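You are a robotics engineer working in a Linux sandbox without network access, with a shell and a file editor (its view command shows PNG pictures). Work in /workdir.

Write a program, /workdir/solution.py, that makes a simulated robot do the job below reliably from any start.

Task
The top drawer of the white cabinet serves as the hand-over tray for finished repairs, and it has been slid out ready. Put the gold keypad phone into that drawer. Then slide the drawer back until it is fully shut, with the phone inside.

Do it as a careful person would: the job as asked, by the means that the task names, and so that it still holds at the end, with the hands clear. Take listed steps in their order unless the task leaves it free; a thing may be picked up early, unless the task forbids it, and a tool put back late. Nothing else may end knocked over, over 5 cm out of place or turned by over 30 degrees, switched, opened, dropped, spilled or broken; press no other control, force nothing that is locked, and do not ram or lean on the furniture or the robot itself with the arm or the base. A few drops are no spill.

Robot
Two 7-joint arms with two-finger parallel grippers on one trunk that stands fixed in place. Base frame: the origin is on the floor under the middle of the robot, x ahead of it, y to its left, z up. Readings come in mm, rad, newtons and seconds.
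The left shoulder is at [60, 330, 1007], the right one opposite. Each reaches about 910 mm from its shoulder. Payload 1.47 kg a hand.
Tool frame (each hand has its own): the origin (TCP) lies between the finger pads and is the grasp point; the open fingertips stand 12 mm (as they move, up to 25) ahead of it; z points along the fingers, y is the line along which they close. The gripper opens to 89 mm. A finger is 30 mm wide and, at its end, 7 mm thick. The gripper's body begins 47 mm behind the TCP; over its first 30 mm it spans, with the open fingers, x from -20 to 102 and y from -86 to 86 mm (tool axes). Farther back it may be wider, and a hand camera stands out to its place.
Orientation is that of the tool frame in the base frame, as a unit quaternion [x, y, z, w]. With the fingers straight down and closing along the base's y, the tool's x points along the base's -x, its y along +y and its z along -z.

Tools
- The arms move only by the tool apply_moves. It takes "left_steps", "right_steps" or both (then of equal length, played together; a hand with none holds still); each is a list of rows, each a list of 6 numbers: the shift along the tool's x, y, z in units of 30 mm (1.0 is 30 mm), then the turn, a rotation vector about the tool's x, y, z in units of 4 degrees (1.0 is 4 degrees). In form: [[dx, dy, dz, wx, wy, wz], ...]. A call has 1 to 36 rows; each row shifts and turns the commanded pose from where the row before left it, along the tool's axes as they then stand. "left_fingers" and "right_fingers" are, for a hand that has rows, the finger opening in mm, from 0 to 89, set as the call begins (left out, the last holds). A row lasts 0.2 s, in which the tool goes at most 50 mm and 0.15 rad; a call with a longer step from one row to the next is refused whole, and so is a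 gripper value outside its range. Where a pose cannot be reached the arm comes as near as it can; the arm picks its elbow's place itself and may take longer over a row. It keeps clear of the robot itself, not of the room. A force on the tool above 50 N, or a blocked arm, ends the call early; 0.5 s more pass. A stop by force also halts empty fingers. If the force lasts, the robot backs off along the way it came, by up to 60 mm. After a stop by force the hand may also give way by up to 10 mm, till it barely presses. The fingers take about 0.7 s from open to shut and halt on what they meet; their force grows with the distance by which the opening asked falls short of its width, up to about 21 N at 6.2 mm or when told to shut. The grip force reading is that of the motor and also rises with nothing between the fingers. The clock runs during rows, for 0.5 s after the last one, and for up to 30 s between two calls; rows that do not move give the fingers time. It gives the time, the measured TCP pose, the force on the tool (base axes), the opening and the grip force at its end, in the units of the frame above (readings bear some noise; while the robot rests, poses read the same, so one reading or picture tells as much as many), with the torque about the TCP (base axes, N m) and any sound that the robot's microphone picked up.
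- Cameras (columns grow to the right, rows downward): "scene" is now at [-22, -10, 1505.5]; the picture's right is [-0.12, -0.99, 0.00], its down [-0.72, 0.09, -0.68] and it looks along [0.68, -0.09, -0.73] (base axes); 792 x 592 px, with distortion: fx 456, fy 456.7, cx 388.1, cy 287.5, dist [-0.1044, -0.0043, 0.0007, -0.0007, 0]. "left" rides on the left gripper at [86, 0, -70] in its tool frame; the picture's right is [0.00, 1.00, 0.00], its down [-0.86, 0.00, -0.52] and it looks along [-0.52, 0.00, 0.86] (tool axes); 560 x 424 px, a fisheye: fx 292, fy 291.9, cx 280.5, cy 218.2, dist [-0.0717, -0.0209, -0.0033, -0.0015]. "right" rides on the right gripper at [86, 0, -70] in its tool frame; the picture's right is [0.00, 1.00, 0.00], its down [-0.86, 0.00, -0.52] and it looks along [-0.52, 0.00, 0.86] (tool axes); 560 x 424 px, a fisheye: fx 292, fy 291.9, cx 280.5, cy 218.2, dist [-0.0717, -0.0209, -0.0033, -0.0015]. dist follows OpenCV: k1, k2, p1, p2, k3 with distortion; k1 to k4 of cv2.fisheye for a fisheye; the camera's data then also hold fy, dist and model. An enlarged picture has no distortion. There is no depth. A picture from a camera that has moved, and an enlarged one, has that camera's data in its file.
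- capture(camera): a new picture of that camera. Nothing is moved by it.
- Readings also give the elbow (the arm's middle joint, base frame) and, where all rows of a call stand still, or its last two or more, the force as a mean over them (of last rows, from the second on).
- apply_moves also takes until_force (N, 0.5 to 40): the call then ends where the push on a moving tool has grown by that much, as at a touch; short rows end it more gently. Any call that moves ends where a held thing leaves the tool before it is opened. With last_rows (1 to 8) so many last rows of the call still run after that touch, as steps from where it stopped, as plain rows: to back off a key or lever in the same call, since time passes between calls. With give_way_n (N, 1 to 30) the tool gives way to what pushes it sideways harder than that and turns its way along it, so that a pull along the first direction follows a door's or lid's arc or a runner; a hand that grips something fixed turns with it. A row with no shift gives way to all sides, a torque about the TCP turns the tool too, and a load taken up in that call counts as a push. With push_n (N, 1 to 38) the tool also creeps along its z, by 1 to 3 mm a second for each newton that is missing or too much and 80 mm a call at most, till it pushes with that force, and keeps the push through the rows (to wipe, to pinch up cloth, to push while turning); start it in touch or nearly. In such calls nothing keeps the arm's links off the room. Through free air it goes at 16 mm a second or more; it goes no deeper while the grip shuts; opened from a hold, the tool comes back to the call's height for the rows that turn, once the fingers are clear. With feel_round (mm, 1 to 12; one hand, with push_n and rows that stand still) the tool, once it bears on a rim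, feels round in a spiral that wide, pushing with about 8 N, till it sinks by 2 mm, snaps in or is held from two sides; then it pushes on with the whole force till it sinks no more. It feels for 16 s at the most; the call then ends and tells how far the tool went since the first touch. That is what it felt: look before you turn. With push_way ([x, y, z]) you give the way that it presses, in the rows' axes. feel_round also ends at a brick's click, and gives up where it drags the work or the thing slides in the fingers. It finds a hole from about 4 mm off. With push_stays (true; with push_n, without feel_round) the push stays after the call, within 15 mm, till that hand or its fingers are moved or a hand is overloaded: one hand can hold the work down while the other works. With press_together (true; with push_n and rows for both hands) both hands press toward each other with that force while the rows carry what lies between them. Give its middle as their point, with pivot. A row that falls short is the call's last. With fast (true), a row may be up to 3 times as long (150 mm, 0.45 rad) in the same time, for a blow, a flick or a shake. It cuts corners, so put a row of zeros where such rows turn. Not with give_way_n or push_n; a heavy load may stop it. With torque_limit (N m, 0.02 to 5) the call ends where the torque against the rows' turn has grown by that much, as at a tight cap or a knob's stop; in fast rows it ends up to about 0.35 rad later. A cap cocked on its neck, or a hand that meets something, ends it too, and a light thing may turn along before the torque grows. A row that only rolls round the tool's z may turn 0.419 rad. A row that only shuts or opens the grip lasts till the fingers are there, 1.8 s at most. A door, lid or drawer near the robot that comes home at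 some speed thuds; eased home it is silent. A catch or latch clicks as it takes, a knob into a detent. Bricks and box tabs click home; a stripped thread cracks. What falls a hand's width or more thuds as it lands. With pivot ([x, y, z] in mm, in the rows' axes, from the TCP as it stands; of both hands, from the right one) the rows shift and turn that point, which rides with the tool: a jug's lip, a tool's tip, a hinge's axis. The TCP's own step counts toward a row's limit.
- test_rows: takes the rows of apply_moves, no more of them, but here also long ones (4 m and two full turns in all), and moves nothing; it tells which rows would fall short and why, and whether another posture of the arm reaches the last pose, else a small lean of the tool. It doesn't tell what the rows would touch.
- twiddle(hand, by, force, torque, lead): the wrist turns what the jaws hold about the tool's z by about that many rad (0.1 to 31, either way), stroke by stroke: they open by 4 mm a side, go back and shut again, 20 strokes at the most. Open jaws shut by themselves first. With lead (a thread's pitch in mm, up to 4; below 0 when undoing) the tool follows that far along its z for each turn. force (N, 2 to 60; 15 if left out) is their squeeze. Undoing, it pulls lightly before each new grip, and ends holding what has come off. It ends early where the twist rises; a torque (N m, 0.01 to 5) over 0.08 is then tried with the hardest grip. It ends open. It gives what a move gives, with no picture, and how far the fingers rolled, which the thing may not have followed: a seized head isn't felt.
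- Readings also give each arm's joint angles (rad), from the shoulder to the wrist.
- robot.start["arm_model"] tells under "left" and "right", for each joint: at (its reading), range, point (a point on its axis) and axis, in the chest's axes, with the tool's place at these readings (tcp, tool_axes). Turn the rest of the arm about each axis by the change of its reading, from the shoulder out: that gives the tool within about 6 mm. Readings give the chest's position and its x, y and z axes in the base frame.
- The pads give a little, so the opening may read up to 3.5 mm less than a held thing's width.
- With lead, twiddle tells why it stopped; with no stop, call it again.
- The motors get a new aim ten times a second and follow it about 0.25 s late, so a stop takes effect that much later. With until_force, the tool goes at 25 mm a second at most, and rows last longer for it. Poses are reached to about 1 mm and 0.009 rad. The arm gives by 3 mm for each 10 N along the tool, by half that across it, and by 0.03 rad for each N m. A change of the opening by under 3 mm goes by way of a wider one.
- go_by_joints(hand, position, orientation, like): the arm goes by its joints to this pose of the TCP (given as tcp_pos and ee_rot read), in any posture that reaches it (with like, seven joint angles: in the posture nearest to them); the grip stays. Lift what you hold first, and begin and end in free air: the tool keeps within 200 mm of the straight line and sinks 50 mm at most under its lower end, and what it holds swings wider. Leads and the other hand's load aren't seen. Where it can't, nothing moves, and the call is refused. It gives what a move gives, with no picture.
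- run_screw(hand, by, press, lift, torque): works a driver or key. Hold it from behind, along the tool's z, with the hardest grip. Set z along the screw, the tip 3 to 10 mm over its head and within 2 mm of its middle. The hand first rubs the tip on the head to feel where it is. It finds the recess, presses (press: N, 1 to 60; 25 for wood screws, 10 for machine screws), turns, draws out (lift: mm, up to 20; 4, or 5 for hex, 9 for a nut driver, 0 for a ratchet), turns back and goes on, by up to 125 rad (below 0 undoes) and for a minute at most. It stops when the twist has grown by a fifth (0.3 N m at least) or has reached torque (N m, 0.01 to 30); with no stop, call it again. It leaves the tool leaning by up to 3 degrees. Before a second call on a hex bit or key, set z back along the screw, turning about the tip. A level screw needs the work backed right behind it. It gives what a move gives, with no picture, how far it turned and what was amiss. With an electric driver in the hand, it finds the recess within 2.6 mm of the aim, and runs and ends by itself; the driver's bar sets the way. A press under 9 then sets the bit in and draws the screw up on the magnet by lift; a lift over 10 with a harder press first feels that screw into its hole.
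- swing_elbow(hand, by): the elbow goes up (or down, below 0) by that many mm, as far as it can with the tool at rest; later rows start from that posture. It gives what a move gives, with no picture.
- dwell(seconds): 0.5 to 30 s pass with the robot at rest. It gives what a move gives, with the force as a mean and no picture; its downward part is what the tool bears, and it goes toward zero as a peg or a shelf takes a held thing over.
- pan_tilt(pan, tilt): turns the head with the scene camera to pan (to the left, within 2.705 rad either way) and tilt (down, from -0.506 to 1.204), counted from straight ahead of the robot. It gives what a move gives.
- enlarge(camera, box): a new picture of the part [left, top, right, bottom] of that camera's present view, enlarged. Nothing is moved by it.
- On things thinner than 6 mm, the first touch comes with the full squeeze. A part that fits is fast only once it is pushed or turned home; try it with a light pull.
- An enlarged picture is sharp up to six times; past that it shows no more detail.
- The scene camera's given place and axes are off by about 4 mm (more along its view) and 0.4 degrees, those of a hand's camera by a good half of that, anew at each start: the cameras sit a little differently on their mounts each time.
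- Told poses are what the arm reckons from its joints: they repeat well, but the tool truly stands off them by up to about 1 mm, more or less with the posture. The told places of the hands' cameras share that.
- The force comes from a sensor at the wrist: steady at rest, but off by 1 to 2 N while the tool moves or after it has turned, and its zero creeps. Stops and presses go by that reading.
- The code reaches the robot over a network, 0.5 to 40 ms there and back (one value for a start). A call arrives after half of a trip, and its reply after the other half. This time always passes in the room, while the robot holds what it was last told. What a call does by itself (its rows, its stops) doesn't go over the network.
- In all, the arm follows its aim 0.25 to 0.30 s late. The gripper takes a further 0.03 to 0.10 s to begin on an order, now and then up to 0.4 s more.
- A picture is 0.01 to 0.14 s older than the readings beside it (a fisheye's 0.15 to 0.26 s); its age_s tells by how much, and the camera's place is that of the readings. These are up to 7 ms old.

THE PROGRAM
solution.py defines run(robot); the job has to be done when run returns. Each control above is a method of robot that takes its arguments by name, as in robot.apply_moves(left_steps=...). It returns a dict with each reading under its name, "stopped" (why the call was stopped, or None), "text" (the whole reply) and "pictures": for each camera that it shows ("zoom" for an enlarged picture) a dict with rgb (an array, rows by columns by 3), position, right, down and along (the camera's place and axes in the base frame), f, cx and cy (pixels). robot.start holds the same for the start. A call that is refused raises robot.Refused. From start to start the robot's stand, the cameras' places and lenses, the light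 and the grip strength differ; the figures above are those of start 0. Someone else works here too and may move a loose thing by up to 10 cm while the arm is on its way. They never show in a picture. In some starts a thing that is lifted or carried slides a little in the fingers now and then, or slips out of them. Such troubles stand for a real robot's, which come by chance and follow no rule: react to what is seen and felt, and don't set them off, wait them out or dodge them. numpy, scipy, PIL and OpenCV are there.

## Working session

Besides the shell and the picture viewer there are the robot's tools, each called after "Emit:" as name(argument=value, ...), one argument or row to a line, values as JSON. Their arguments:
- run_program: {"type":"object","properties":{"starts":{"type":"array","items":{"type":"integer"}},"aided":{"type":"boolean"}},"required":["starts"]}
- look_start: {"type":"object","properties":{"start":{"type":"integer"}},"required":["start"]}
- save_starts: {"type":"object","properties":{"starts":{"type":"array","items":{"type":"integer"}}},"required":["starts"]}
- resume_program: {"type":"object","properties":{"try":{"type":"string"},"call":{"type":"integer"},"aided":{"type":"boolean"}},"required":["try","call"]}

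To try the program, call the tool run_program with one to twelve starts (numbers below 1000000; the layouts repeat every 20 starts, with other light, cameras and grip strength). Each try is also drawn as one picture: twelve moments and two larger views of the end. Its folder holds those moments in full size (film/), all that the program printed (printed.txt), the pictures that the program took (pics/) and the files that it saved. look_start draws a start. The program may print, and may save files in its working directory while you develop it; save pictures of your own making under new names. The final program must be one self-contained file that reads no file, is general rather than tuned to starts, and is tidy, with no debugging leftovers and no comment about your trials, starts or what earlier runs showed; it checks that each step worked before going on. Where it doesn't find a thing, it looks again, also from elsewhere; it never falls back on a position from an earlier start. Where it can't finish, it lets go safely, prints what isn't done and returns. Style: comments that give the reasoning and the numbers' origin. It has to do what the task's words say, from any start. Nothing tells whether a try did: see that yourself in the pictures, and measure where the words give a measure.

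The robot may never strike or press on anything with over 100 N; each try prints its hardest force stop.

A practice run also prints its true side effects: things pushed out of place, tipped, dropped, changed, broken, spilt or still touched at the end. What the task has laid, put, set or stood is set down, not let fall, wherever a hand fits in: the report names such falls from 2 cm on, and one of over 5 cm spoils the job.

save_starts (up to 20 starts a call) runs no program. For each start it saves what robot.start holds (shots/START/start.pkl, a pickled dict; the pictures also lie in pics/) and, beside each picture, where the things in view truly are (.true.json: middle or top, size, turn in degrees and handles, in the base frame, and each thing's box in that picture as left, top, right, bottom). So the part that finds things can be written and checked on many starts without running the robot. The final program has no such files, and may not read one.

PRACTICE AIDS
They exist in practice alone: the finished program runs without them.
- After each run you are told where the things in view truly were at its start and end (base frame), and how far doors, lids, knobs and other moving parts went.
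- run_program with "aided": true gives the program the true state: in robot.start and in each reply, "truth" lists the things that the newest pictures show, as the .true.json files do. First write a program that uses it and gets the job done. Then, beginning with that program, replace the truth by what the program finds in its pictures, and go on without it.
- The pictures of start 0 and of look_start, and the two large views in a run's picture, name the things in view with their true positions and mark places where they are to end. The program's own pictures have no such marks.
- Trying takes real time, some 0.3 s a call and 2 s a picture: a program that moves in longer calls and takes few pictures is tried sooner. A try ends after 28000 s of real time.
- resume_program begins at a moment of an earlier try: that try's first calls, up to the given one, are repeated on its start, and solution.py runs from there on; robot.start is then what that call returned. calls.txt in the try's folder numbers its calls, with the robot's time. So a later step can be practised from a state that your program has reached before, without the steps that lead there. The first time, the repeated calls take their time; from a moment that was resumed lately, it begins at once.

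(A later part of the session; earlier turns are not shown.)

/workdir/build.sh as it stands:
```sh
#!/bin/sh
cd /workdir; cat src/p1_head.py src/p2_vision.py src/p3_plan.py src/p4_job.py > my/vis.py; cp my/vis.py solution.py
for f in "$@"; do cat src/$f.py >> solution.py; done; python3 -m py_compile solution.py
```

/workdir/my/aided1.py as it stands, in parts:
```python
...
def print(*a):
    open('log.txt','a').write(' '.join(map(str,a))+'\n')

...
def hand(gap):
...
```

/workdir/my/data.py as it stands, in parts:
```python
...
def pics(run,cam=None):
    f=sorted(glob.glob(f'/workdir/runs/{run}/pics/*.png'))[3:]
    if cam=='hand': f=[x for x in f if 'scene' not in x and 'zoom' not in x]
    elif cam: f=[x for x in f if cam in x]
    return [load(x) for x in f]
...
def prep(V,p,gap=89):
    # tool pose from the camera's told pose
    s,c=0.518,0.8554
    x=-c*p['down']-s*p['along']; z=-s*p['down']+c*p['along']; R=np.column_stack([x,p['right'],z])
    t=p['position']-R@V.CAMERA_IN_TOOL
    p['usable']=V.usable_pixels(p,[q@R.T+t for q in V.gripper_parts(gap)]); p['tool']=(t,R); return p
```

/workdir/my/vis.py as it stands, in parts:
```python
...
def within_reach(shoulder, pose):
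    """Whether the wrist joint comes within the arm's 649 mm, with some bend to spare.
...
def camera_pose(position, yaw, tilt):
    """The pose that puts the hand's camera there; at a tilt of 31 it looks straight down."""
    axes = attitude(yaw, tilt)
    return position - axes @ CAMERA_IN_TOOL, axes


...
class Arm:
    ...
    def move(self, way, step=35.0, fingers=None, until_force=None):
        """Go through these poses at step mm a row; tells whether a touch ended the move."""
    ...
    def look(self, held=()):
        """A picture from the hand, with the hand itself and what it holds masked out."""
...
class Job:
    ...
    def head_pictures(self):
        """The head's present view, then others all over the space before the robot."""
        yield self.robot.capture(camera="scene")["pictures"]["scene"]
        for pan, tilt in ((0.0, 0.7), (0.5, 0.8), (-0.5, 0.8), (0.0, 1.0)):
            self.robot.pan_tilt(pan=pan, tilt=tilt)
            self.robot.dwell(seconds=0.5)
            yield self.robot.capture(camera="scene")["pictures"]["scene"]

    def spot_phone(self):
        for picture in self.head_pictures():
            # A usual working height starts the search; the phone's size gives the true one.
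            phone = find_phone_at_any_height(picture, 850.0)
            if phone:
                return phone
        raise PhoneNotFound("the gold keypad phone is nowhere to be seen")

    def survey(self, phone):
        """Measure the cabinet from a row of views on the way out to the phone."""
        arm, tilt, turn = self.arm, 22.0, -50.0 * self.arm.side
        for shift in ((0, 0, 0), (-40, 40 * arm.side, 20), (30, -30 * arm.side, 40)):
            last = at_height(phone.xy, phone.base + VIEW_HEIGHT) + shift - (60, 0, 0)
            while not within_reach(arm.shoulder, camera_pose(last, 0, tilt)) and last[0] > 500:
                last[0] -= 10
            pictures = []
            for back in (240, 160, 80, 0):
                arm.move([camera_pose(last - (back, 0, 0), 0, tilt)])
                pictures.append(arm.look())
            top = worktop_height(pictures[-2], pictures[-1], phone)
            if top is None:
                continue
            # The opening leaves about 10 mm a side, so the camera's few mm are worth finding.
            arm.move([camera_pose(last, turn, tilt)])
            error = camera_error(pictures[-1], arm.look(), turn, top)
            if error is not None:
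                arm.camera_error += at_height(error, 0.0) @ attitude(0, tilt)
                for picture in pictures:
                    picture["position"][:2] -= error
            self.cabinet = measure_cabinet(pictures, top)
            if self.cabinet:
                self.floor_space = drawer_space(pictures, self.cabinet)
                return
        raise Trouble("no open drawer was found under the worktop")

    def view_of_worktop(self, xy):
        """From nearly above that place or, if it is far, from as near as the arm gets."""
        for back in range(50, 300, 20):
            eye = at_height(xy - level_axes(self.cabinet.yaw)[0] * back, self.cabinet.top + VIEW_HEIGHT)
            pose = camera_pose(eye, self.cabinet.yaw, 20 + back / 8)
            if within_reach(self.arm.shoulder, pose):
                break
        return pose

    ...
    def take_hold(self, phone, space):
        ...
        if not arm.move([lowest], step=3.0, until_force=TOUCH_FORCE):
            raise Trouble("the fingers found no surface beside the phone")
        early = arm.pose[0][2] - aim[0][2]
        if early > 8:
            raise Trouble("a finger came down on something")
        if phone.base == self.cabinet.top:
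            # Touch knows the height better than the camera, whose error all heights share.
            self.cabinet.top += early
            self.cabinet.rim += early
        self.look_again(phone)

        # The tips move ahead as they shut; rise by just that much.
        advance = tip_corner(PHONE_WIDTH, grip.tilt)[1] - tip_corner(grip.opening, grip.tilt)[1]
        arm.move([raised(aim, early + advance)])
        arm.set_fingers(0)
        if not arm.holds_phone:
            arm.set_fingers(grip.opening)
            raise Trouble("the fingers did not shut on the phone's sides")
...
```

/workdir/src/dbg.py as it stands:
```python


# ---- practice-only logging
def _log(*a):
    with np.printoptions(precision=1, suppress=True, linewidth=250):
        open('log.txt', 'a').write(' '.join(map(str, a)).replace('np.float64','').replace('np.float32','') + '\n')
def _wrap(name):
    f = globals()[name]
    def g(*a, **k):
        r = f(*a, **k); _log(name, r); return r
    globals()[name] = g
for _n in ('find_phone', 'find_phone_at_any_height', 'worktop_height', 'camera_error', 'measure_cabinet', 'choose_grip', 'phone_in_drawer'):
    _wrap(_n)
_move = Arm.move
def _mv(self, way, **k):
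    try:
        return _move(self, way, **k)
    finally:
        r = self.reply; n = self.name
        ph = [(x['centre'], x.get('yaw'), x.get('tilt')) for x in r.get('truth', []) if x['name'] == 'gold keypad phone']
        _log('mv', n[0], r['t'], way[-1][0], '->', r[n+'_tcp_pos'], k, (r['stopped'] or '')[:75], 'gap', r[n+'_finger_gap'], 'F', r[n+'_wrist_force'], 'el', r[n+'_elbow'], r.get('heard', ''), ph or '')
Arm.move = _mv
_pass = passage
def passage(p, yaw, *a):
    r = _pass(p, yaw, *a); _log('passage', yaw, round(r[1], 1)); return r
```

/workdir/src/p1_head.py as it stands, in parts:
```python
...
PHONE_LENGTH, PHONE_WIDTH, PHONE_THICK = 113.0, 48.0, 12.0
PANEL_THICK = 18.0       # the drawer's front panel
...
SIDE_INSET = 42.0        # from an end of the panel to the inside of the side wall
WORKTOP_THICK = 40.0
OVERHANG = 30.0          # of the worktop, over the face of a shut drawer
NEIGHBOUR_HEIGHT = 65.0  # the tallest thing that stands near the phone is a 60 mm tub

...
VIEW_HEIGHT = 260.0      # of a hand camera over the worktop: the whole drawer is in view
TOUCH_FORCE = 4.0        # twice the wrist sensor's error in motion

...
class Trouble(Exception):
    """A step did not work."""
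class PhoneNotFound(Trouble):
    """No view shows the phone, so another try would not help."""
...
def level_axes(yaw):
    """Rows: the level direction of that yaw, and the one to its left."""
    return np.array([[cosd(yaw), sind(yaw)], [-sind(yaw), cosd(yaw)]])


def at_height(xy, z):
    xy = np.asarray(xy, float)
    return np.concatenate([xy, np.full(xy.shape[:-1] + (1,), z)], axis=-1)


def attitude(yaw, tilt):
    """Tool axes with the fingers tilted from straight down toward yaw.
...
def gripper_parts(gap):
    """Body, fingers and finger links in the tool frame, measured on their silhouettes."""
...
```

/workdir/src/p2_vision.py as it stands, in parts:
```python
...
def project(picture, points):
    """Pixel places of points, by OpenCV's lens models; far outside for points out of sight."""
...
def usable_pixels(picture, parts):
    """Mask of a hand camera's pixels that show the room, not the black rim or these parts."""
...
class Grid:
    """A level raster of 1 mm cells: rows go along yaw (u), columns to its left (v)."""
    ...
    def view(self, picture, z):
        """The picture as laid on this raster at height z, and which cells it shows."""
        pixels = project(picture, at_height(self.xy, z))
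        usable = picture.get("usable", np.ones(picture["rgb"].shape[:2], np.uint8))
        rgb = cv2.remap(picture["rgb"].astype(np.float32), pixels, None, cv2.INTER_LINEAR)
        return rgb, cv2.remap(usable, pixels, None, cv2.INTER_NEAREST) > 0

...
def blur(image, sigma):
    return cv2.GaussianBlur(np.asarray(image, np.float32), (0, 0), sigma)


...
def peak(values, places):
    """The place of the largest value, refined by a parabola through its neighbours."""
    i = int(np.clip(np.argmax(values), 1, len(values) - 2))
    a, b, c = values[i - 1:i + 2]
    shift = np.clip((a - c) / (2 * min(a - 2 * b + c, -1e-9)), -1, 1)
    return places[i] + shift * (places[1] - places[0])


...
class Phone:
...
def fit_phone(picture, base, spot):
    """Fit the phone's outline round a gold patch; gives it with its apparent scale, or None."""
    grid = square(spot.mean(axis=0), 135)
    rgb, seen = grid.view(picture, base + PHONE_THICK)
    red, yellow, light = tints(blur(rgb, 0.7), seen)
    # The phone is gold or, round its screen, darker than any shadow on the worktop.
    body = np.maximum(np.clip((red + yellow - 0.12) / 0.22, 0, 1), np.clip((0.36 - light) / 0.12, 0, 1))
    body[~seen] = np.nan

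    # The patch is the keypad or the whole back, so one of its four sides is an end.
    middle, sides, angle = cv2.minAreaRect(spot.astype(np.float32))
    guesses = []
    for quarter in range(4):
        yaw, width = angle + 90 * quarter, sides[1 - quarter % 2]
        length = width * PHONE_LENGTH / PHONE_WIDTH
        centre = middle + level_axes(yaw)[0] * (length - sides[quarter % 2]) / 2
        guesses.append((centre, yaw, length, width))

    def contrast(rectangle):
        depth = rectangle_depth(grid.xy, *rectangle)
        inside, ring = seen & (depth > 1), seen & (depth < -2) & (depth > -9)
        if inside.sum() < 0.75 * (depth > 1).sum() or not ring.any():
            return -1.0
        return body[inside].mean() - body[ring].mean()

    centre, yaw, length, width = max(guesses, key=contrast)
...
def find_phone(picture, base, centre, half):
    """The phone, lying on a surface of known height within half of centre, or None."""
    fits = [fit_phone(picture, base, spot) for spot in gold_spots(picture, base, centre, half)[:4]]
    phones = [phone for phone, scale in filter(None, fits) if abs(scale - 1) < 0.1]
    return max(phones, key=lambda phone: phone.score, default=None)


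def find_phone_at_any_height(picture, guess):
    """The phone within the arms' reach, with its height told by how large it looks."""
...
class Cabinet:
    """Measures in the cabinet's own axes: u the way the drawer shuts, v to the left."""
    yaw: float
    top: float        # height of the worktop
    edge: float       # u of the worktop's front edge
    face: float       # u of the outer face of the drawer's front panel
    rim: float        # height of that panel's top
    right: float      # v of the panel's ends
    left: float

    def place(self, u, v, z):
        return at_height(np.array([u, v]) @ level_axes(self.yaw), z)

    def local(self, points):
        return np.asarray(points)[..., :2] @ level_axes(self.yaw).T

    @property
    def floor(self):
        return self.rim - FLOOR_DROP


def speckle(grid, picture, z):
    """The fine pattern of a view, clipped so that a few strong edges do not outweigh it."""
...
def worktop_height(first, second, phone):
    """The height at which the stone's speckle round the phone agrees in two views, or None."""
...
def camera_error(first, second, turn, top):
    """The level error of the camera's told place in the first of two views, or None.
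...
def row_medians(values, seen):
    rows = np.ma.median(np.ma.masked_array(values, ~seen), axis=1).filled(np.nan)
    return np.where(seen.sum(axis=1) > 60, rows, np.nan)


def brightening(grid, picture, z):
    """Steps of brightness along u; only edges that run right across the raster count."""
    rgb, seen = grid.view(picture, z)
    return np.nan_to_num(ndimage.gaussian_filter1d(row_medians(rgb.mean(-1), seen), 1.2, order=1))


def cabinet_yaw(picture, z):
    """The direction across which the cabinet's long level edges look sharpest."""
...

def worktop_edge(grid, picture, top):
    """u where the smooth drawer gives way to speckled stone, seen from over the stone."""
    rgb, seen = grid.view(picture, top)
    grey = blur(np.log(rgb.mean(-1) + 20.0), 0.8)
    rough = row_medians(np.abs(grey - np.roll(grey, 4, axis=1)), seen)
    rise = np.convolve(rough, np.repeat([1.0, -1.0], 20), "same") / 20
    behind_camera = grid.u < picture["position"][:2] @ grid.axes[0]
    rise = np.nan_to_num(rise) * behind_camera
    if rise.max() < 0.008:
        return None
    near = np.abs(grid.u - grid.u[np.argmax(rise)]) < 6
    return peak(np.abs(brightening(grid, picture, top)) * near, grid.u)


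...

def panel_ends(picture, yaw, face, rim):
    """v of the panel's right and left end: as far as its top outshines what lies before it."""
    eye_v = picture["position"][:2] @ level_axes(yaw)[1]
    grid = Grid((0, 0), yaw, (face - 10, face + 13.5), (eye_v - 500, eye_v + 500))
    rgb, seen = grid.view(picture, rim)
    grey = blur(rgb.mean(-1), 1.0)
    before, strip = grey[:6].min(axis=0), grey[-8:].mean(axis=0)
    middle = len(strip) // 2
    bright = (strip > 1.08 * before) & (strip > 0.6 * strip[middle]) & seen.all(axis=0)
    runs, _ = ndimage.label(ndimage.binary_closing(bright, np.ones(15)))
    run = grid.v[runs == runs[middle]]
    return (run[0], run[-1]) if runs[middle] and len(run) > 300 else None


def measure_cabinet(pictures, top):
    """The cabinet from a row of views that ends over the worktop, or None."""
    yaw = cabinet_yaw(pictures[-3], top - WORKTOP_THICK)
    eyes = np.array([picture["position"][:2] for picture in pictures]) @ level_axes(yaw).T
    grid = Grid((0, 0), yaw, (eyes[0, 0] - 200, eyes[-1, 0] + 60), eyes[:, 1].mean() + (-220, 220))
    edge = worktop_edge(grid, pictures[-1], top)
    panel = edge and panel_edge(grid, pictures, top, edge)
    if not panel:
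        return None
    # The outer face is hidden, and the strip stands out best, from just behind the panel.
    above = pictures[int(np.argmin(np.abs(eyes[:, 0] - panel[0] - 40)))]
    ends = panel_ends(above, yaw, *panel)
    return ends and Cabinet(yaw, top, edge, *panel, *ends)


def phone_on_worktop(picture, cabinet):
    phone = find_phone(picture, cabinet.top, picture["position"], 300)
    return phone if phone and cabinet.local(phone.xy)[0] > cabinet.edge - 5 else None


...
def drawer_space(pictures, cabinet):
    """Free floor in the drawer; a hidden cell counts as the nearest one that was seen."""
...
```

View /workdir/my/a.png

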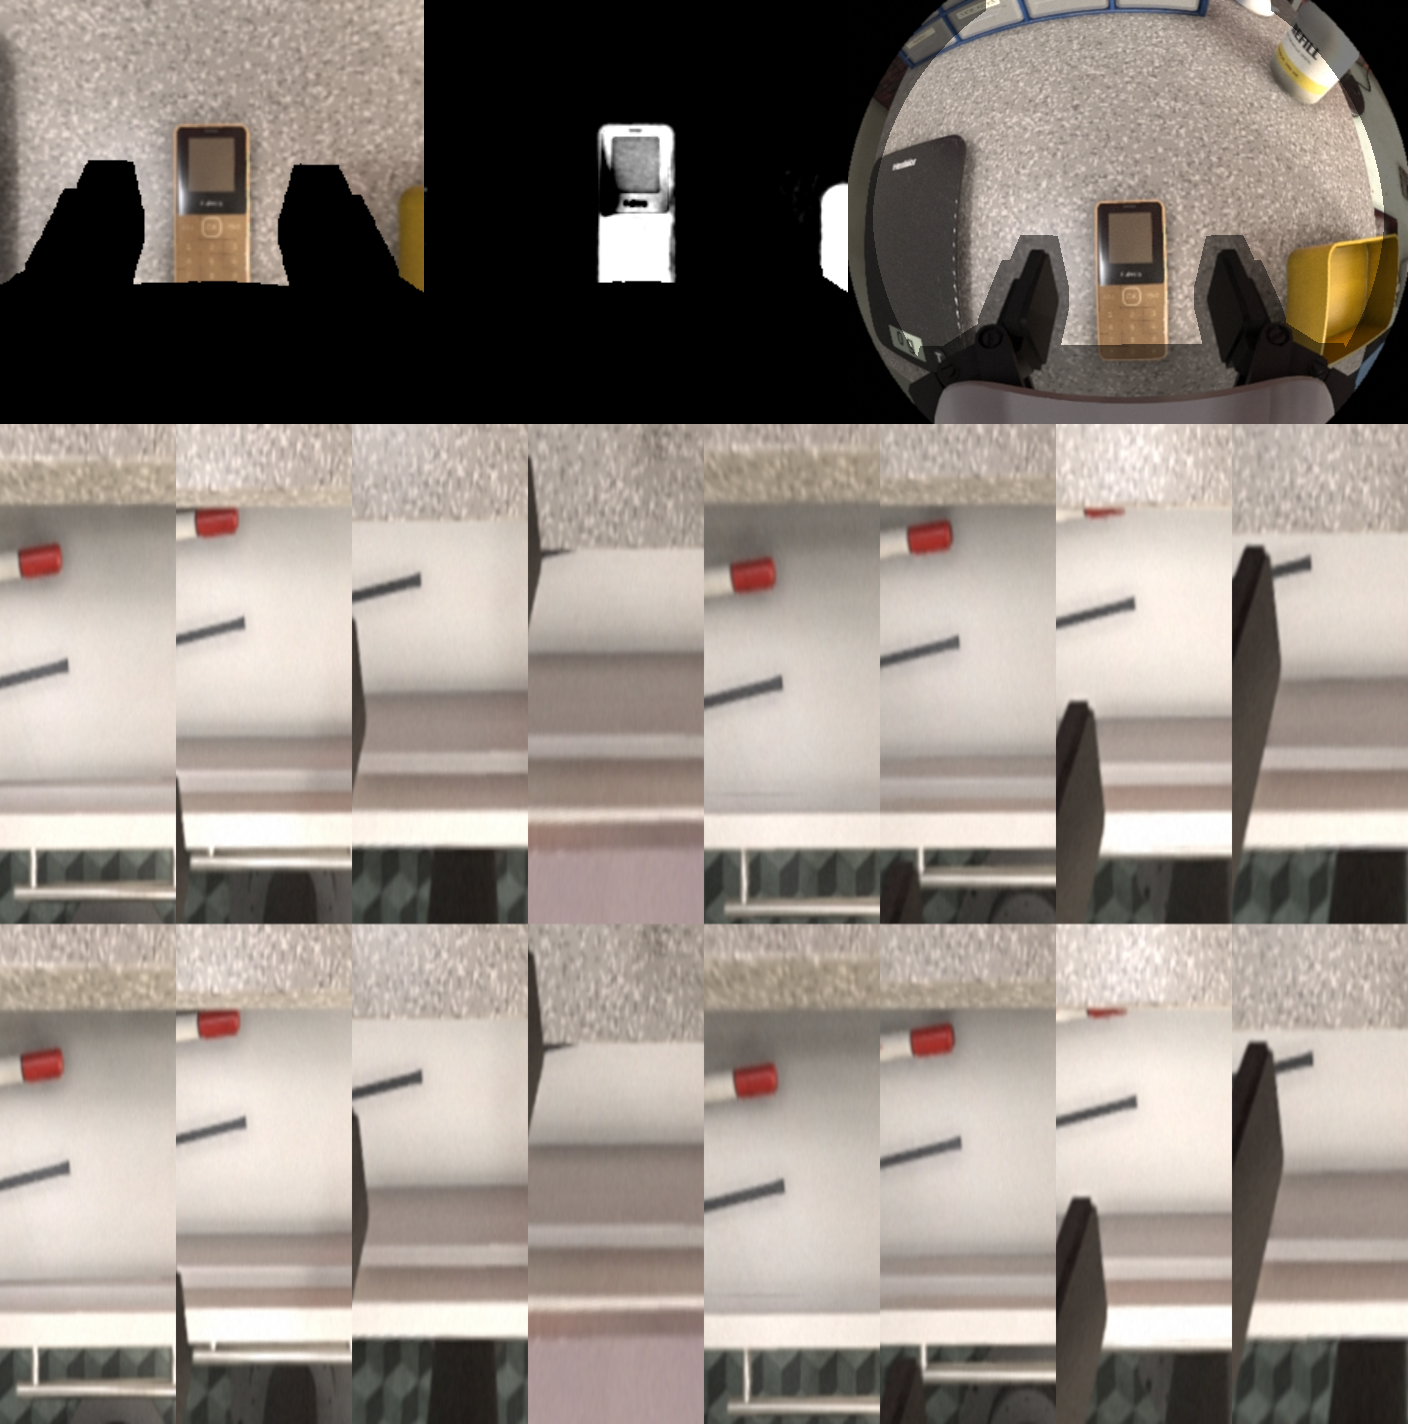

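```bash
cd /workdir && python3 - <<'E'
import re
p='src/p2_vision.py'; s=open(p).read()
s=s.replace('''    # The patch is the keypad or the whole back, so one of its four sides is an end.
''','''    # The patch is the keypad or the whole back, perhaps cut short by the hand.  So one
    # of its four sides is an end of the phone, or its middle, where the screen begins.
''')
s=s.replace('''        centre = middle + level_axes(yaw)[0] * (length - sides[quarter % 2]) / 2
        guesses.append((centre, yaw, length, width))
''','''        for shift in (length - sides[quarter % 2], sides[quarter % 2]):
            guesses.append((middle + level_axes(yaw)[0] * shift / 2, yaw, length, width))
''')
s=s.replace("inside.sum() < 0.75 *","inside.sum() < 0.65 *")
a=s.index('def worktop_edge'); b=s.index('def panel_ends')
s=s[:a]+'''def strip_under(picture, yaw):
    """A raster under the camera, in the cabinet's axes and narrower than the cabinet."""
    u, v = picture["position"][:2] @ level_axes(yaw).T
    return Grid((0, 0), yaw, (u - 260, u + 200), (v - 200, v + 200))


def worktop_edge(picture, yaw, top, phone):
    """u where, short of the phone, the smooth drawer gives way to speckled stone, or None."""
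    grid = strip_under(picture, yaw)
    rgb, seen = grid.view(picture, top)
    grey = blur(np.log(rgb.mean(-1) + 20.0), 0.8)
    rough = row_medians(np.abs(grey - np.roll(grey, 4, axis=1)), seen)
    rise = np.convolve(rough, np.repeat([1.0, -1.0], 20), "same") / 20
    rise = np.nan_to_num(rise) * (grid.u > grid.u[20]) * (grid.u < phone.xy @ grid.axes[0])
    if rise.max() < 0.008:
        return None
    near = np.abs(grid.u - grid.u[np.argmax(rise)]) < 5
    seen_at = peak(np.abs(brightening(grid, picture, top)) * near, grid.u)
    # From in front of the worktop, the stone begins with its lower edge.
    eye_u, eye_z = picture["position"][:2] @ grid.axes[0], picture["position"][2]
    return seen_at + max(seen_at - eye_u, 0.0) * WORKTOP_THICK / (eye_z - top)


def panel_face(pictures, yaw, rim, edge):
    """u of the outer face of the top drawer's front panel, or None.

    From above, the panel's top is a bright strip with the dark room floor before it.
    Two views agree on its place only if it is as high as the top drawer's rim.
    """
    faces = []
    for picture in pictures:
        grid = strip_under(picture, yaw)
        steps = brightening(grid, picture, rim)
        inner = np.interp(grid.u + PANEL_THICK, grid.u, -steps)
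        strip = np.sqrt(np.maximum(steps, 0) * np.maximum(inner, 1)) * (grid.u < edge - 60)
        if strip.max() < 4:
            return None
        faces.append(peak(strip, grid.u))
    return np.mean(faces) if np.ptp(faces) < 5 else None


'''+s[b:]
a=s.index('def measure_cabinet'); b=s.index('def phone_on_worktop')
s=s[:a]+s[b:]
s=s.replace('''    rim: float        # height of that panel's top
''','')
s=s.replace('''    @property
    def floor(self):''','''    @property
    def rim(self):
        return self.top - RIM_DROP

    @property
    def floor(self):''')
open(p,'w').write(s)

p='src/p1_head.py'; s=open(p).read()
s=s.replace('''WORKTOP_THICK = 40.0
''','''WORKTOP_THICK = 40.0
RIM_DROP = 43.0          # from the worktop's top down to the top of the top drawer's panel
''')
open(p,'w').write(s)

p='src/p4_job.py'; s=open(p).read()
a=s.index('    def spot_phone'); b=s.index('    def view_of_worktop')
s=s[:a]+'''    def spot_phone(self):
        """Find the phone from the head; an enlarged picture tells its size, and so its distance."""
        for picture in self.head_pictures():
            # A usual working height only starts the search.
            rough = find_phone_at_any_height(picture, 850.0)
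            if rough is None:
                continue
            size = np.array(picture["rgb"].shape[1::-1])
            pixel = project(picture, at_height([rough.xy], rough.base + PHONE_THICK))[0]
            corner = np.clip(pixel - size / 12, 0, size * 5 / 6)
            window = np.append(corner, corner + size / 6).astype(int).tolist()
            zoom = self.robot.enlarge(camera="scene", box=window)["pictures"]["zoom"]
            phone = find_phone_at_any_height(zoom, rough.base)
            if phone:
                return phone
        raise PhoneNotFound("the gold keypad phone is nowhere to be seen")

    def look_down(self, eye, yaw):
        """A picture from that place or, if it is too far out, from as near as the arm gets."""
        eye = np.array(eye, float)
        while not within_reach(self.arm.shoulder, camera_pose(eye, yaw, SURVEY_TILT)) and eye[0] > 500:
            eye[0] -= 10
        self.arm.move([camera_pose(eye, yaw, SURVEY_TILT)], fingers=89)
        return self.arm.look()

    def survey(self, phone):
        for shift in ((0, 0, 0), (-40, 40 * self.arm.side, 20), (30, -30 * self.arm.side, 40)):
            self.cabinet = self.measure_cabinet(phone, np.array(shift))
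            if self.cabinet:
                return
        raise Trouble("no open drawer was found under the worktop")

    def measure_cabinet(self, phone, shift):
        """Three views of the worktop, then two of the drawer; None if a part is not made out."""
        arm, turn = self.arm, -50.0 * self.arm.side
        eye = at_height(phone.xy - (70, 0), phone.base + VIEW_HEIGHT) + shift
        before, over = self.look_down(eye - (100, 0, 0), 0.0), self.look_down(eye, 0.0)
        top = worktop_height(before, over, phone)
        if top is None:
            return None
        # The opening leaves about 10 mm a side, so the camera's few mm are worth finding.
        error = camera_error(over, self.look_down(over["position"], turn), turn, top)
        if error is not None:
            arm.camera_error += at_height(error, 0.0) @ attitude(0, SURVEY_TILT)
            over["position"][:2] -= error
        yaw = cabinet_yaw(before, top - RIM_DROP)
        edge = worktop_edge(over, yaw, top, phone)
        if edge is None:
            return None

        u, v = level_axes(yaw)
        at_edge = at_height(edge * u + (eye[:2] @ v) * v, top + VIEW_HEIGHT + shift[2])
        pictures = [self.look_down(at_edge + at_height(u * (shift[0] / 2 - back), 0), yaw)
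                    for back in (90, 190)]
        face = panel_face(pictures, yaw, top - RIM_DROP, edge)
        ends = face and panel_ends(pictures[1], yaw, face, top - RIM_DROP)
        if not ends:
            return None
        cabinet = Cabinet(yaw, top, edge, face, *ends)
        self.floor_space = drawer_space(pictures, cabinet)
        return cabinet

'''+s[b:]
s=s.replace('''            self.cabinet.rim += early
''','')
open(p,'w').write(s)
p='src/p1_head.py'; s=open(p).read()
s=s.replace('''TOUCH_FORCE''','''SURVEY_TILT = 25.0       # of the hand, whose camera then looks nearly straight down
TOUCH_FORCE''',1)
open(p,'w').write(s)
p='src/dbg.py'; s=open(p).read()
s=s.replace("'measure_cabinet'","'worktop_edge', 'panel_face', 'panel_ends', 'cabinet_yaw'")
open(p,'w').write(s)
E
./build.sh dbg; cd my; cat > t3.py <<'E'
from data import *
import vis as V
np.set_printoptions(precision=1,suppress=True)
P=pics('006_start13','hand')
err=np.array([3.5,-1.5,0])@V.attitude(0,22)
def fix(p,gap=89):
    prep(V,p,gap); t,R=p['tool']; p['position']=p['position']-R@err
    p['usable']=V.usable_pixels(p,[q@R.T+t for q in V.gripper_parts(gap)]); return p
print(V.find_phone(fix(P[11],68),870,(738,-40),120))
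Q=[fix(q) for q in P[:10]]
ph=V.Phone(np.array([738,-40]),0,870)
for q in Q[:4]+Q[5:9]:
    f=V.panel_face([q],0,827,598)
    print(q['position'],V.worktop_edge(q,0,870,ph),f,f and V.panel_ends(q,0,f,827))
E
python3 t3.py
```

```text
Phone(xy=array([737.7, -39.8]), yaw=np.float64(359.1998283056795), base=870, score=np.float32(0.7496967))
[ 471.6  -35.  1098.9] 682.6160930543219 426.69541664071915 (np.float64(-309.0076503062944), np.float64(288.9923496937056))
[ 552.9  -34.9 1097.5] 760.1130343929118 427.43639571862474 None
[ 633.6  -33.7 1097.3] 597.1177634233893 None None
[ 712.4  -35.5 1098. ] 598.5468805446618 None None
[ 432.6  -74.9 1116.5] 407.07746989325614 426.9171981449244 (np.float64(-307.9000491798031), np.float64(289.0999508201969))
[ 513.8  -76.  1117. ] 598.549566682947 427.3678749351016 None
[ 592.7  -74.4 1117.2] 598.027499357206 425.83558673310966 None
[ 673.1  -74.7 1117.1] 597.344458307453 None None
```

```bash
cd /workdir/my; cat >> t3.py <<'E'
import matplotlib; matplotlib.use('Agg'); import matplotlib.pyplot as plt
fig,ax=plt.subplots(8,1,figsize=(10,10),sharex=True)
for a,q in zip(ax,Q[:4]+Q[5:9]):
    grid=V.strip_under(q,0); rgb,seen=grid.view(q,870)
    grey = V.blur(np.log(rgb.mean(-1) + 20.0), 0.8)
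    rough = V.row_medians(np.abs(grey - np.roll(grey, 4, axis=1)), seen)
    a.plot(grid.u,rough); a.plot(grid.u,seen.sum(1)/4000)
plt.tight_layout(); plt.savefig('a.png',dpi=70)
E
python3 t3.py >/dev/null
```

```text
Traceback (most recent call last):
  File "/workdir/my/t3.py", line 15, in <module>
    import matplotlib; matplotlib.use('Agg'); import matplotlib.pyplot as plt
    ^^^^^^^^^^^^^^^^^
ModuleNotFoundError: No module named 'matplotlib'
```

View /workdir/my/a.png

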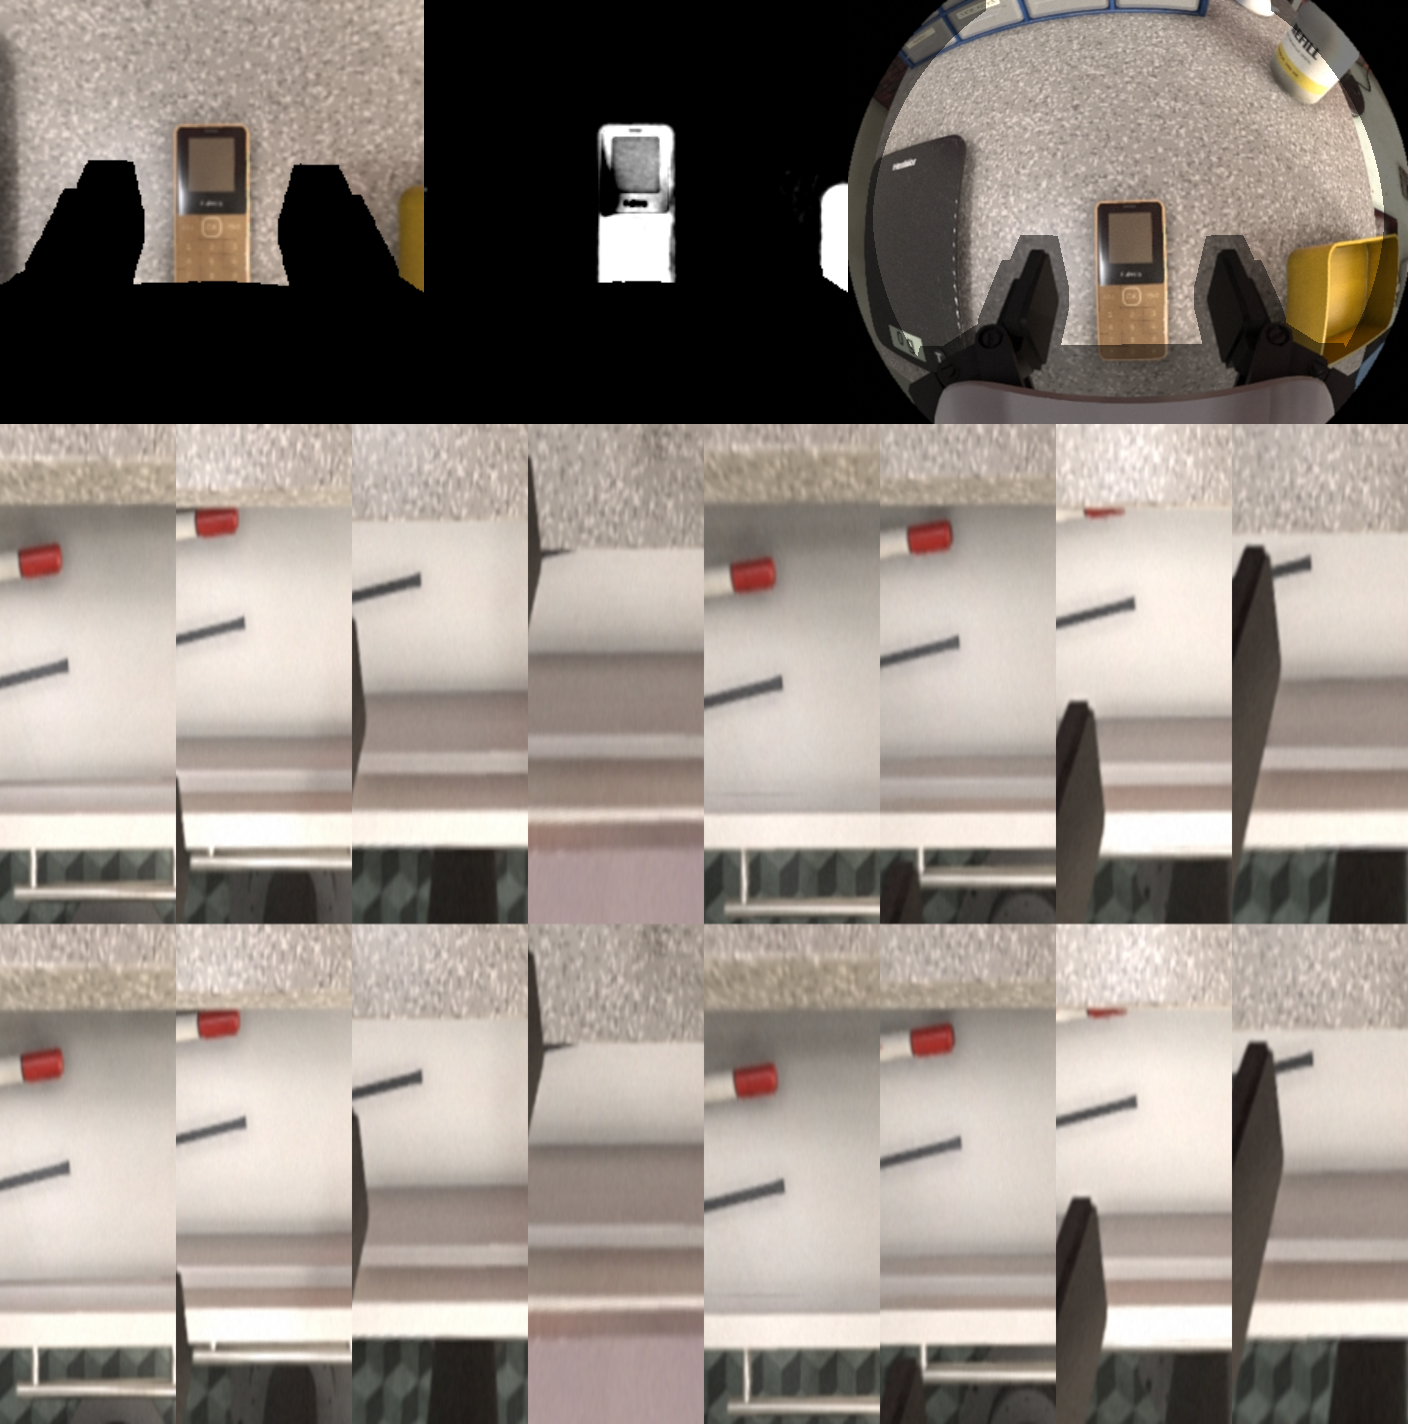

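```bash
cd /workdir/my; sed -i '/^import matplotlib/,$d' t3.py; cat >> t3.py <<'E'
for q in Q[:4]+Q[5:6]:
    grid=V.strip_under(q,0); rgb,seen=grid.view(q,870)
    grey = V.blur(np.log(rgb.mean(-1) + 20.0), 0.8)
    rough = V.row_medians(np.abs(grey - np.roll(grey, 4, axis=1)), seen)
    print(int(grid.u[0]),' '.join('-' if np.isnan(r) else str(int(r*1000)) for r in rough[::10]))
E
python3 t3.py | tail -5
```

```text
211 - - - - - - - - - - - 41 69 47 28 37 52 59 75 46 37 57 97 2 5 8 6 5 6 17 14 8 8 15 20 19 13 34 41 40 41 41 31 53 50 95
292 - - - - - - - - - - - 32 31 34 38 17 2 6 6 7 9 7 6 7 19 13 10 9 15 17 23 41 43 39 33 43 31 42 47 53 42 36 31 43 53 98
373 - - - - - - - - - - - 7 6 7 8 11 8 6 7 14 21 10 9 36 41 36 36 29 31 44 45 32 37 32 33 33 43 41 42 38 41 41 44 46 56 85
452 - - - - - - - - - - - 5 4 6 9 36 40 35 32 39 38 48 38 35 37 27 30 36 39 36 41 39 48 45 46 45 42 37 41 39 38 37 44 45 37 46
172 - - - - - - - - - - 20 31 64 61 38 31 50 60 61 52 60 74 53 23 76 126 3 6 7 6 5 10 29 11 9 8 17 17 15 14 13 39 37 39 36 42 41
```

```bash
cd /workdir && python3 - <<'E'
p='src/p2_vision.py'; s=open(p).read()
s=s.replace('''    rough = row_medians(np.abs(grey - np.roll(grey, 4, axis=1)), seen)
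''','''    # Over 4 mm the stone's grey varies by 4 %, the drawer's by 1 %; more is no surer sign.
    rough = np.minimum(row_medians(np.abs(grey - np.roll(grey, 4, axis=1)), seen), 0.035)
''')
open(p,'w').write(s)
E
./build.sh dbg; cd my; python3 t3.py | head -9 | cut -c1-70
```

```text
Phone(xy=array([737.7, -39.8]), yaw=np.float64(359.1998283056795), bas
[ 471.6  -35.  1098.9] 598.199659635812 426.69541664071915 (np.float64
[ 552.9  -34.9 1097.5] 597.9873911116553 427.43639571862474 None
[ 633.6  -33.7 1097.3] 597.1177634233893 None None
[ 712.4  -35.5 1098. ] 598.5468805446618 None None
[ 432.6  -74.9 1116.5] 599.0839512570134 426.9171981449244 (np.float64
[ 513.8  -76.  1117. ] 598.549566682947 427.3678749351016 None
[ 592.7  -74.4 1117.2] 598.027499357206 425.83558673310966 None
[ 673.1  -74.7 1117.1] 597.344458307453 None None
```

Emit:
run_program(
  starts=[0,13,9],
)

```text
start 0: the program ran to its end; ended at 116 s after 75 calls; force stops 0; side effects: none; picture: runs/007_start0/film.png
truly, at the start (base frame, mm): gold keypad phone middle [788.0, 10.0, 876.0], turned -90.0 degrees; top spares cabinet drawer inside top [736.0, 40.0, 728.0], turned -90.0 degrees; top spares cabinet drawer middle [672.0, 40.0, 744.0], slid to 200.0 (shut 0.0, open 445.0); parcel scale tare button middle [714.0, 175.0, 889.0], slid to -0.0 (shut 0.0, open 2.0); nylon pry stick middle [576.0, 160.0, 731.0], turned -82.0 degrees; insulating tape middle [600.0, -120.0, 738.0], turned -90.0 degrees; marker pen middle [650.0, 160.0, 737.0], turned -85.0 degrees; yellow dead cell tub middle [760.0, -175.0, 900.0], turned -90.0 degrees; parcel scale middle [800.0, 230.0, 879.0], turned -90.0 degrees
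truly, at the end (base frame, mm): gold keypad phone middle [806.0, -3.0, 734.0], turned -141.0 degrees; top spares cabinet drawer middle [872.0, 40.0, 744.0], slid to -0.0 (shut 0.0, open 445.0); phone hash key middle [764.0, 26.0, 740.0], slid to -0.0 (shut 0.0, open 1.0); parcel scale tare button middle [714.0, 175.0, 889.0], slid to -0.0 (shut 0.0, open 2.0); phone nine key middle [770.0, 19.0, 740.0], slid to -0.0 (shut 0.0, open 1.0); phone zero key middle [775.0, 35.0, 740.0], slid to -0.0 (shut 0.0, open 1.0); phone six key middle [775.0, 12.0, 740.0], slid to -0.0 (shut 0.0, open 1.0); phone eight key middle [781.0, 28.0, 740.0], slid to -0.0 (shut 0.0, open 1.0); phone three key middle [781.0, 4.0, 740.0], slid to -0.0 (shut 0.0, open 1.0); phone star key middle [787.0, 44.0, 740.0], slid to -0.0 (shut 0.0, open 1.0); phone five key middle [787.0, 21.0, 740.0], slid to -0.0 (shut 0.0, open 1.0); phone seven key middle [792.0, 37.0, 740.0], slid to -0.0 (shut 0.0, open 1.0); phone end key middle [789.0, -5.0, 740.0], slid to -0.0 (shut 0.0, open 1.0); phone two key middle [793.0, 14.0, 740.0], slid to -0.0 (shut 0.0, open 1.0); phone four key middle [798.0, 30.0, 740.0], slid to -0.0 (shut 0.0, open 1.0); phone ok key middle [800.0, 4.0, 740.0], slid to -0.0 (shut 0.0, open 1.0)
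truly, parts that move: top spares cabinet drawer slides from 0 (shut) to 445 (open) mm: 200 at the start, -0 to 200 on the way, -0 at the end; parcel scale tare button slides from 0 (shut) to 2 (open) mm: -0 at the start, -0 to -0 on the way, -0 at the end; phone zero key slides from 0 (shut) to 1 (open) mm: -0 at the start, -0 to -0 on the way, -0 at the end; phone star key slides from 0 (shut) to 1 (open) mm: -0 at the start, -0 to -0 on the way, -0 at the end; phone hash key slides from 0 (shut) to 1 (open) mm: -0 at the start, -0 to -0 on the way, -0 at the end; phone eight key slides from 0 (shut) to 1 (open) mm: -0 at the start, -0 to -0 on the way, -0 at the end; phone seven key slides from 0 (shut) to 1 (open) mm: -0 at the start, -0 to -0 on the way, -0 at the end; phone nine key slides from 0 (shut) to 1 (open) mm: -0 at the start, -0 to -0 on the way, -0 at the end
Looking for the phone again: stopped in row 8 (left hand): the held thing left the tool; the commanded pose is now the measured one.
Done: the phone lies in the top drawer, and the drawer is shut.

start 13: the program ran to its end; ended at 156 s after 141 calls; force stops 0; side effects: none; picture: runs/007_start13/film.png
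truly, at the start (base frame, mm): gold keypad phone middle [738.0, -40.0, 876.0], turned -90.0 degrees; top spares cabinet drawer inside top [686.0, -10.0, 728.0], turned -90.0 degrees; top spares cabinet drawer middle [622.0, -10.0, 744.0], slid to 200.0 (shut 0.0, open 445.0); parcel scale tare button middle [664.0, 125.0, 889.0], slid to -0.0 (shut 0.0, open 2.0); nylon pry stick middle [526.0, 110.0, 731.0], turned -82.0 degrees; parcel scale middle [750.0, 180.0, 879.0], turned -90.0 degrees; marker pen middle [600.0, 110.0, 737.0], turned -85.0 degrees; yellow dead cell tub middle [710.0, -225.0, 900.0], turned -90.0 degrees; insulating tape middle [550.0, -170.0, 738.0], turned -90.0 degrees
truly, at the end (base frame, mm): gold keypad phone middle [655.0, -39.0, 876.0], turned -70.0 degrees; top spares cabinet drawer inside top [686.0, -10.0, 728.0], turned -90.0 degrees; top spares cabinet drawer middle [622.0, -10.0, 744.0], slid to 200.0 (shut 0.0, open 445.0); phone star key middle [604.0, -42.0, 882.0], slid to -0.0 (shut 0.0, open 1.0); phone zero key middle [609.0, -56.0, 882.0], slid to -0.0 (shut 0.0, open 1.0); phone seven key middle [612.0, -39.0, 882.0], slid to -0.0 (shut 0.0, open 1.0); phone hash key middle [614.0, -70.0, 882.0], slid to -0.0 (shut 0.0, open 1.0); phone eight key middle [618.0, -53.0, 882.0], slid to -0.0 (shut 0.0, open 1.0); phone four key middle [621.0, -36.0, 882.0], slid to -0.0 (shut 0.0, open 1.0); phone nine key middle [623.0, -67.0, 882.0], slid to -0.0 (shut 0.0, open 1.0); phone five key middle [626.0, -50.0, 882.0], slid to -0.0 (shut 0.0, open 1.0); phone one key middle [630.0, -33.0, 882.0], slid to -0.0 (shut 0.0, open 1.0); phone six key middle [631.0, -63.0, 882.0], slid to -0.0 (shut 0.0, open 1.0); phone two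 key middle [635.0, -47.0, 882.0], slid to -0.0 (shut 0.0, open 1.0); phone three key middle [640.0, -60.0, 882.0], slid to -0.0 (shut 0.0, open 1.0); phone call key middle [641.0, -29.0, 882.0], slid to -0.0 (shut 0.0, open 1.0)
truly, parts that move: top spares cabinet drawer slides from 0 (shut) to 445 (open) mm: 200 at the start, 200 to 200 on the way, 200 at the end; parcel scale tare button slides from 0 (shut) to 2 (open) mm: -0 at the start, -0 to -0 on the way, -0 at the end; phone zero key slides from 0 (shut) to 1 (open) mm: -0 at the start, -0 to -0 on the way, -0 at the end; phone star key slides from 0 (shut) to 1 (open) mm: -0 at the start, -0 to -0 on the way, -0 at the end; phone hash key slides from 0 (shut) to 1 (open) mm: -0 at the start, -0 to -0 on the way, -0 at the end; phone eight key slides from 0 (shut) to 1 (open) mm: -0 at the start, -0 to -0 on the way, -0 at the end; phone seven key slides from 0 (shut) to 1 (open) mm: -0 at the start, -0 to -0 on the way, -0 at the end; phone nine key slides from 0 (shut) to 1 (open) mm: -0 at the start, -0 to -0 on the way, -0 at the end
Looking for the phone again: the phone is no longer where it was seen.
Looking for the phone again: the phone is no longer where it was seen.
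Looking for the phone again: the phone is no longer where it was seen.
Looking for the phone again: the phone is no longer where it was seen.
Looking for the phone again: the phone is no longer where it was seen.
Looking for the phone again: the phone is no longer where it was seen.
Looking for the phone again: the phone is no longer where it was seen.
Looking for the phone again: stopped in row 10 (right hand): the held thing left the tool; the commanded pose is now the measured one.
Not done: the phone is not in the drawer, and the drawer is not shut (the phone could not be brought into the drawer).

start 9: the program ran to its end; ended at 101 s after 58 calls; force stops 0; side effects: none; picture: runs/007_start9/film.png
truly, at the start (base frame, mm): gold keypad phone middle [788.0, 10.0, 876.0], turned -90.0 degrees; top spares cabinet drawer inside top [736.0, 40.0, 728.0], turned -90.0 degrees; top spares cabinet drawer middle [672.0, 40.0, 744.0], slid to 200.0 (shut 0.0, open 445.0); parcel scale tare button middle [714.0, 175.0, 889.0], slid to -0.0 (shut 0.0, open 2.0); nylon pry stick middle [576.0, 160.0, 731.0], turned -82.0 degrees; marker pen middle [650.0, 160.0, 737.0], turned -85.0 degrees; parcel scale middle [800.0, 230.0, 879.0], turned -90.0 degrees; phone end key middle [779.0, -5.0, 882.0], slid to -0.0 (shut 0.0, open 1.0)
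truly, at the end (base frame, mm): gold keypad phone middle [808.0, -5.0, 734.0], turned -142.0 degrees; top spares cabinet drawer middle [872.0, 40.0, 744.0], slid to -0.0 (shut 0.0, open 445.0); parcel scale tare button middle [714.0, 175.0, 889.0], slid to -0.0 (shut 0.0, open 2.0); phone hash key middle [766.0, 24.0, 740.0], slid to -0.0 (shut 0.0, open 1.0); phone nine key middle [772.0, 17.0, 740.0], slid to -0.0 (shut 0.0, open 1.0); phone zero key middle [777.0, 33.0, 740.0], slid to -0.0 (shut 0.0, open 1.0); phone six key middle [777.0, 10.0, 740.0], slid to -0.0 (shut 0.0, open 1.0); phone eight key middle [783.0, 26.0, 740.0], slid to -0.0 (shut 0.0, open 1.0); phone three key middle [783.0, 3.0, 740.0], slid to -0.0 (shut 0.0, open 1.0); phone star key middle [789.0, 42.0, 740.0], slid to -0.0 (shut 0.0, open 1.0); phone five key middle [789.0, 19.0, 740.0], slid to -0.0 (shut 0.0, open 1.0); phone seven key middle [795.0, 35.0, 740.0], slid to -0.0 (shut 0.0, open 1.0); phone end key middle [791.0, -7.0, 740.0], slid to -0.0 (shut 0.0, open 1.0); phone two key middle [794.0, 12.0, 740.0], slid to -0.0 (shut 0.0, open 1.0); nylon pry stick middle [776.0, 160.0, 731.0], turned -82.0 degrees; phone four key middle [800.0, 28.0, 740.0], slid to -0.0 (shut 0.0, open 1.0)
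truly, parts that move: top spares cabinet drawer slides from 0 (shut) to 445 (open) mm: 200 at the start, -0 to 200 on the way, -0 at the end; parcel scale tare button slides from 0 (shut) to 2 (open) mm: -0 at the start, -0 to -0 on the way, -0 at the end; phone end key slides from 0 (shut) to 1 (open) mm: -0 at the start, -0 to -0 on the way, -0 at the end; phone zero key slides from 0 (shut) to 1 (open) mm: -0 at the start, -0 to -0 on the way, -0 at the end; phone hash key slides from 0 (shut) to 1 (open) mm: -0 at the start, -0 to -0 on the way, -0 at the end; phone star key slides from 0 (shut) to 1 (open) mm: -0 at the start, -0 to -0 on the way, -0 at the end; phone eight key slides from 0 (shut) to 1 (open) mm: -0 at the start, -0 to -0 on the way, -0 at the end; phone nine key slides from 0 (shut) to 1 (open) mm: -0 at the start, -0 to -0 on the way, -0 at the end
Done: the phone lies in the top drawer, and the drawer is shut.
```

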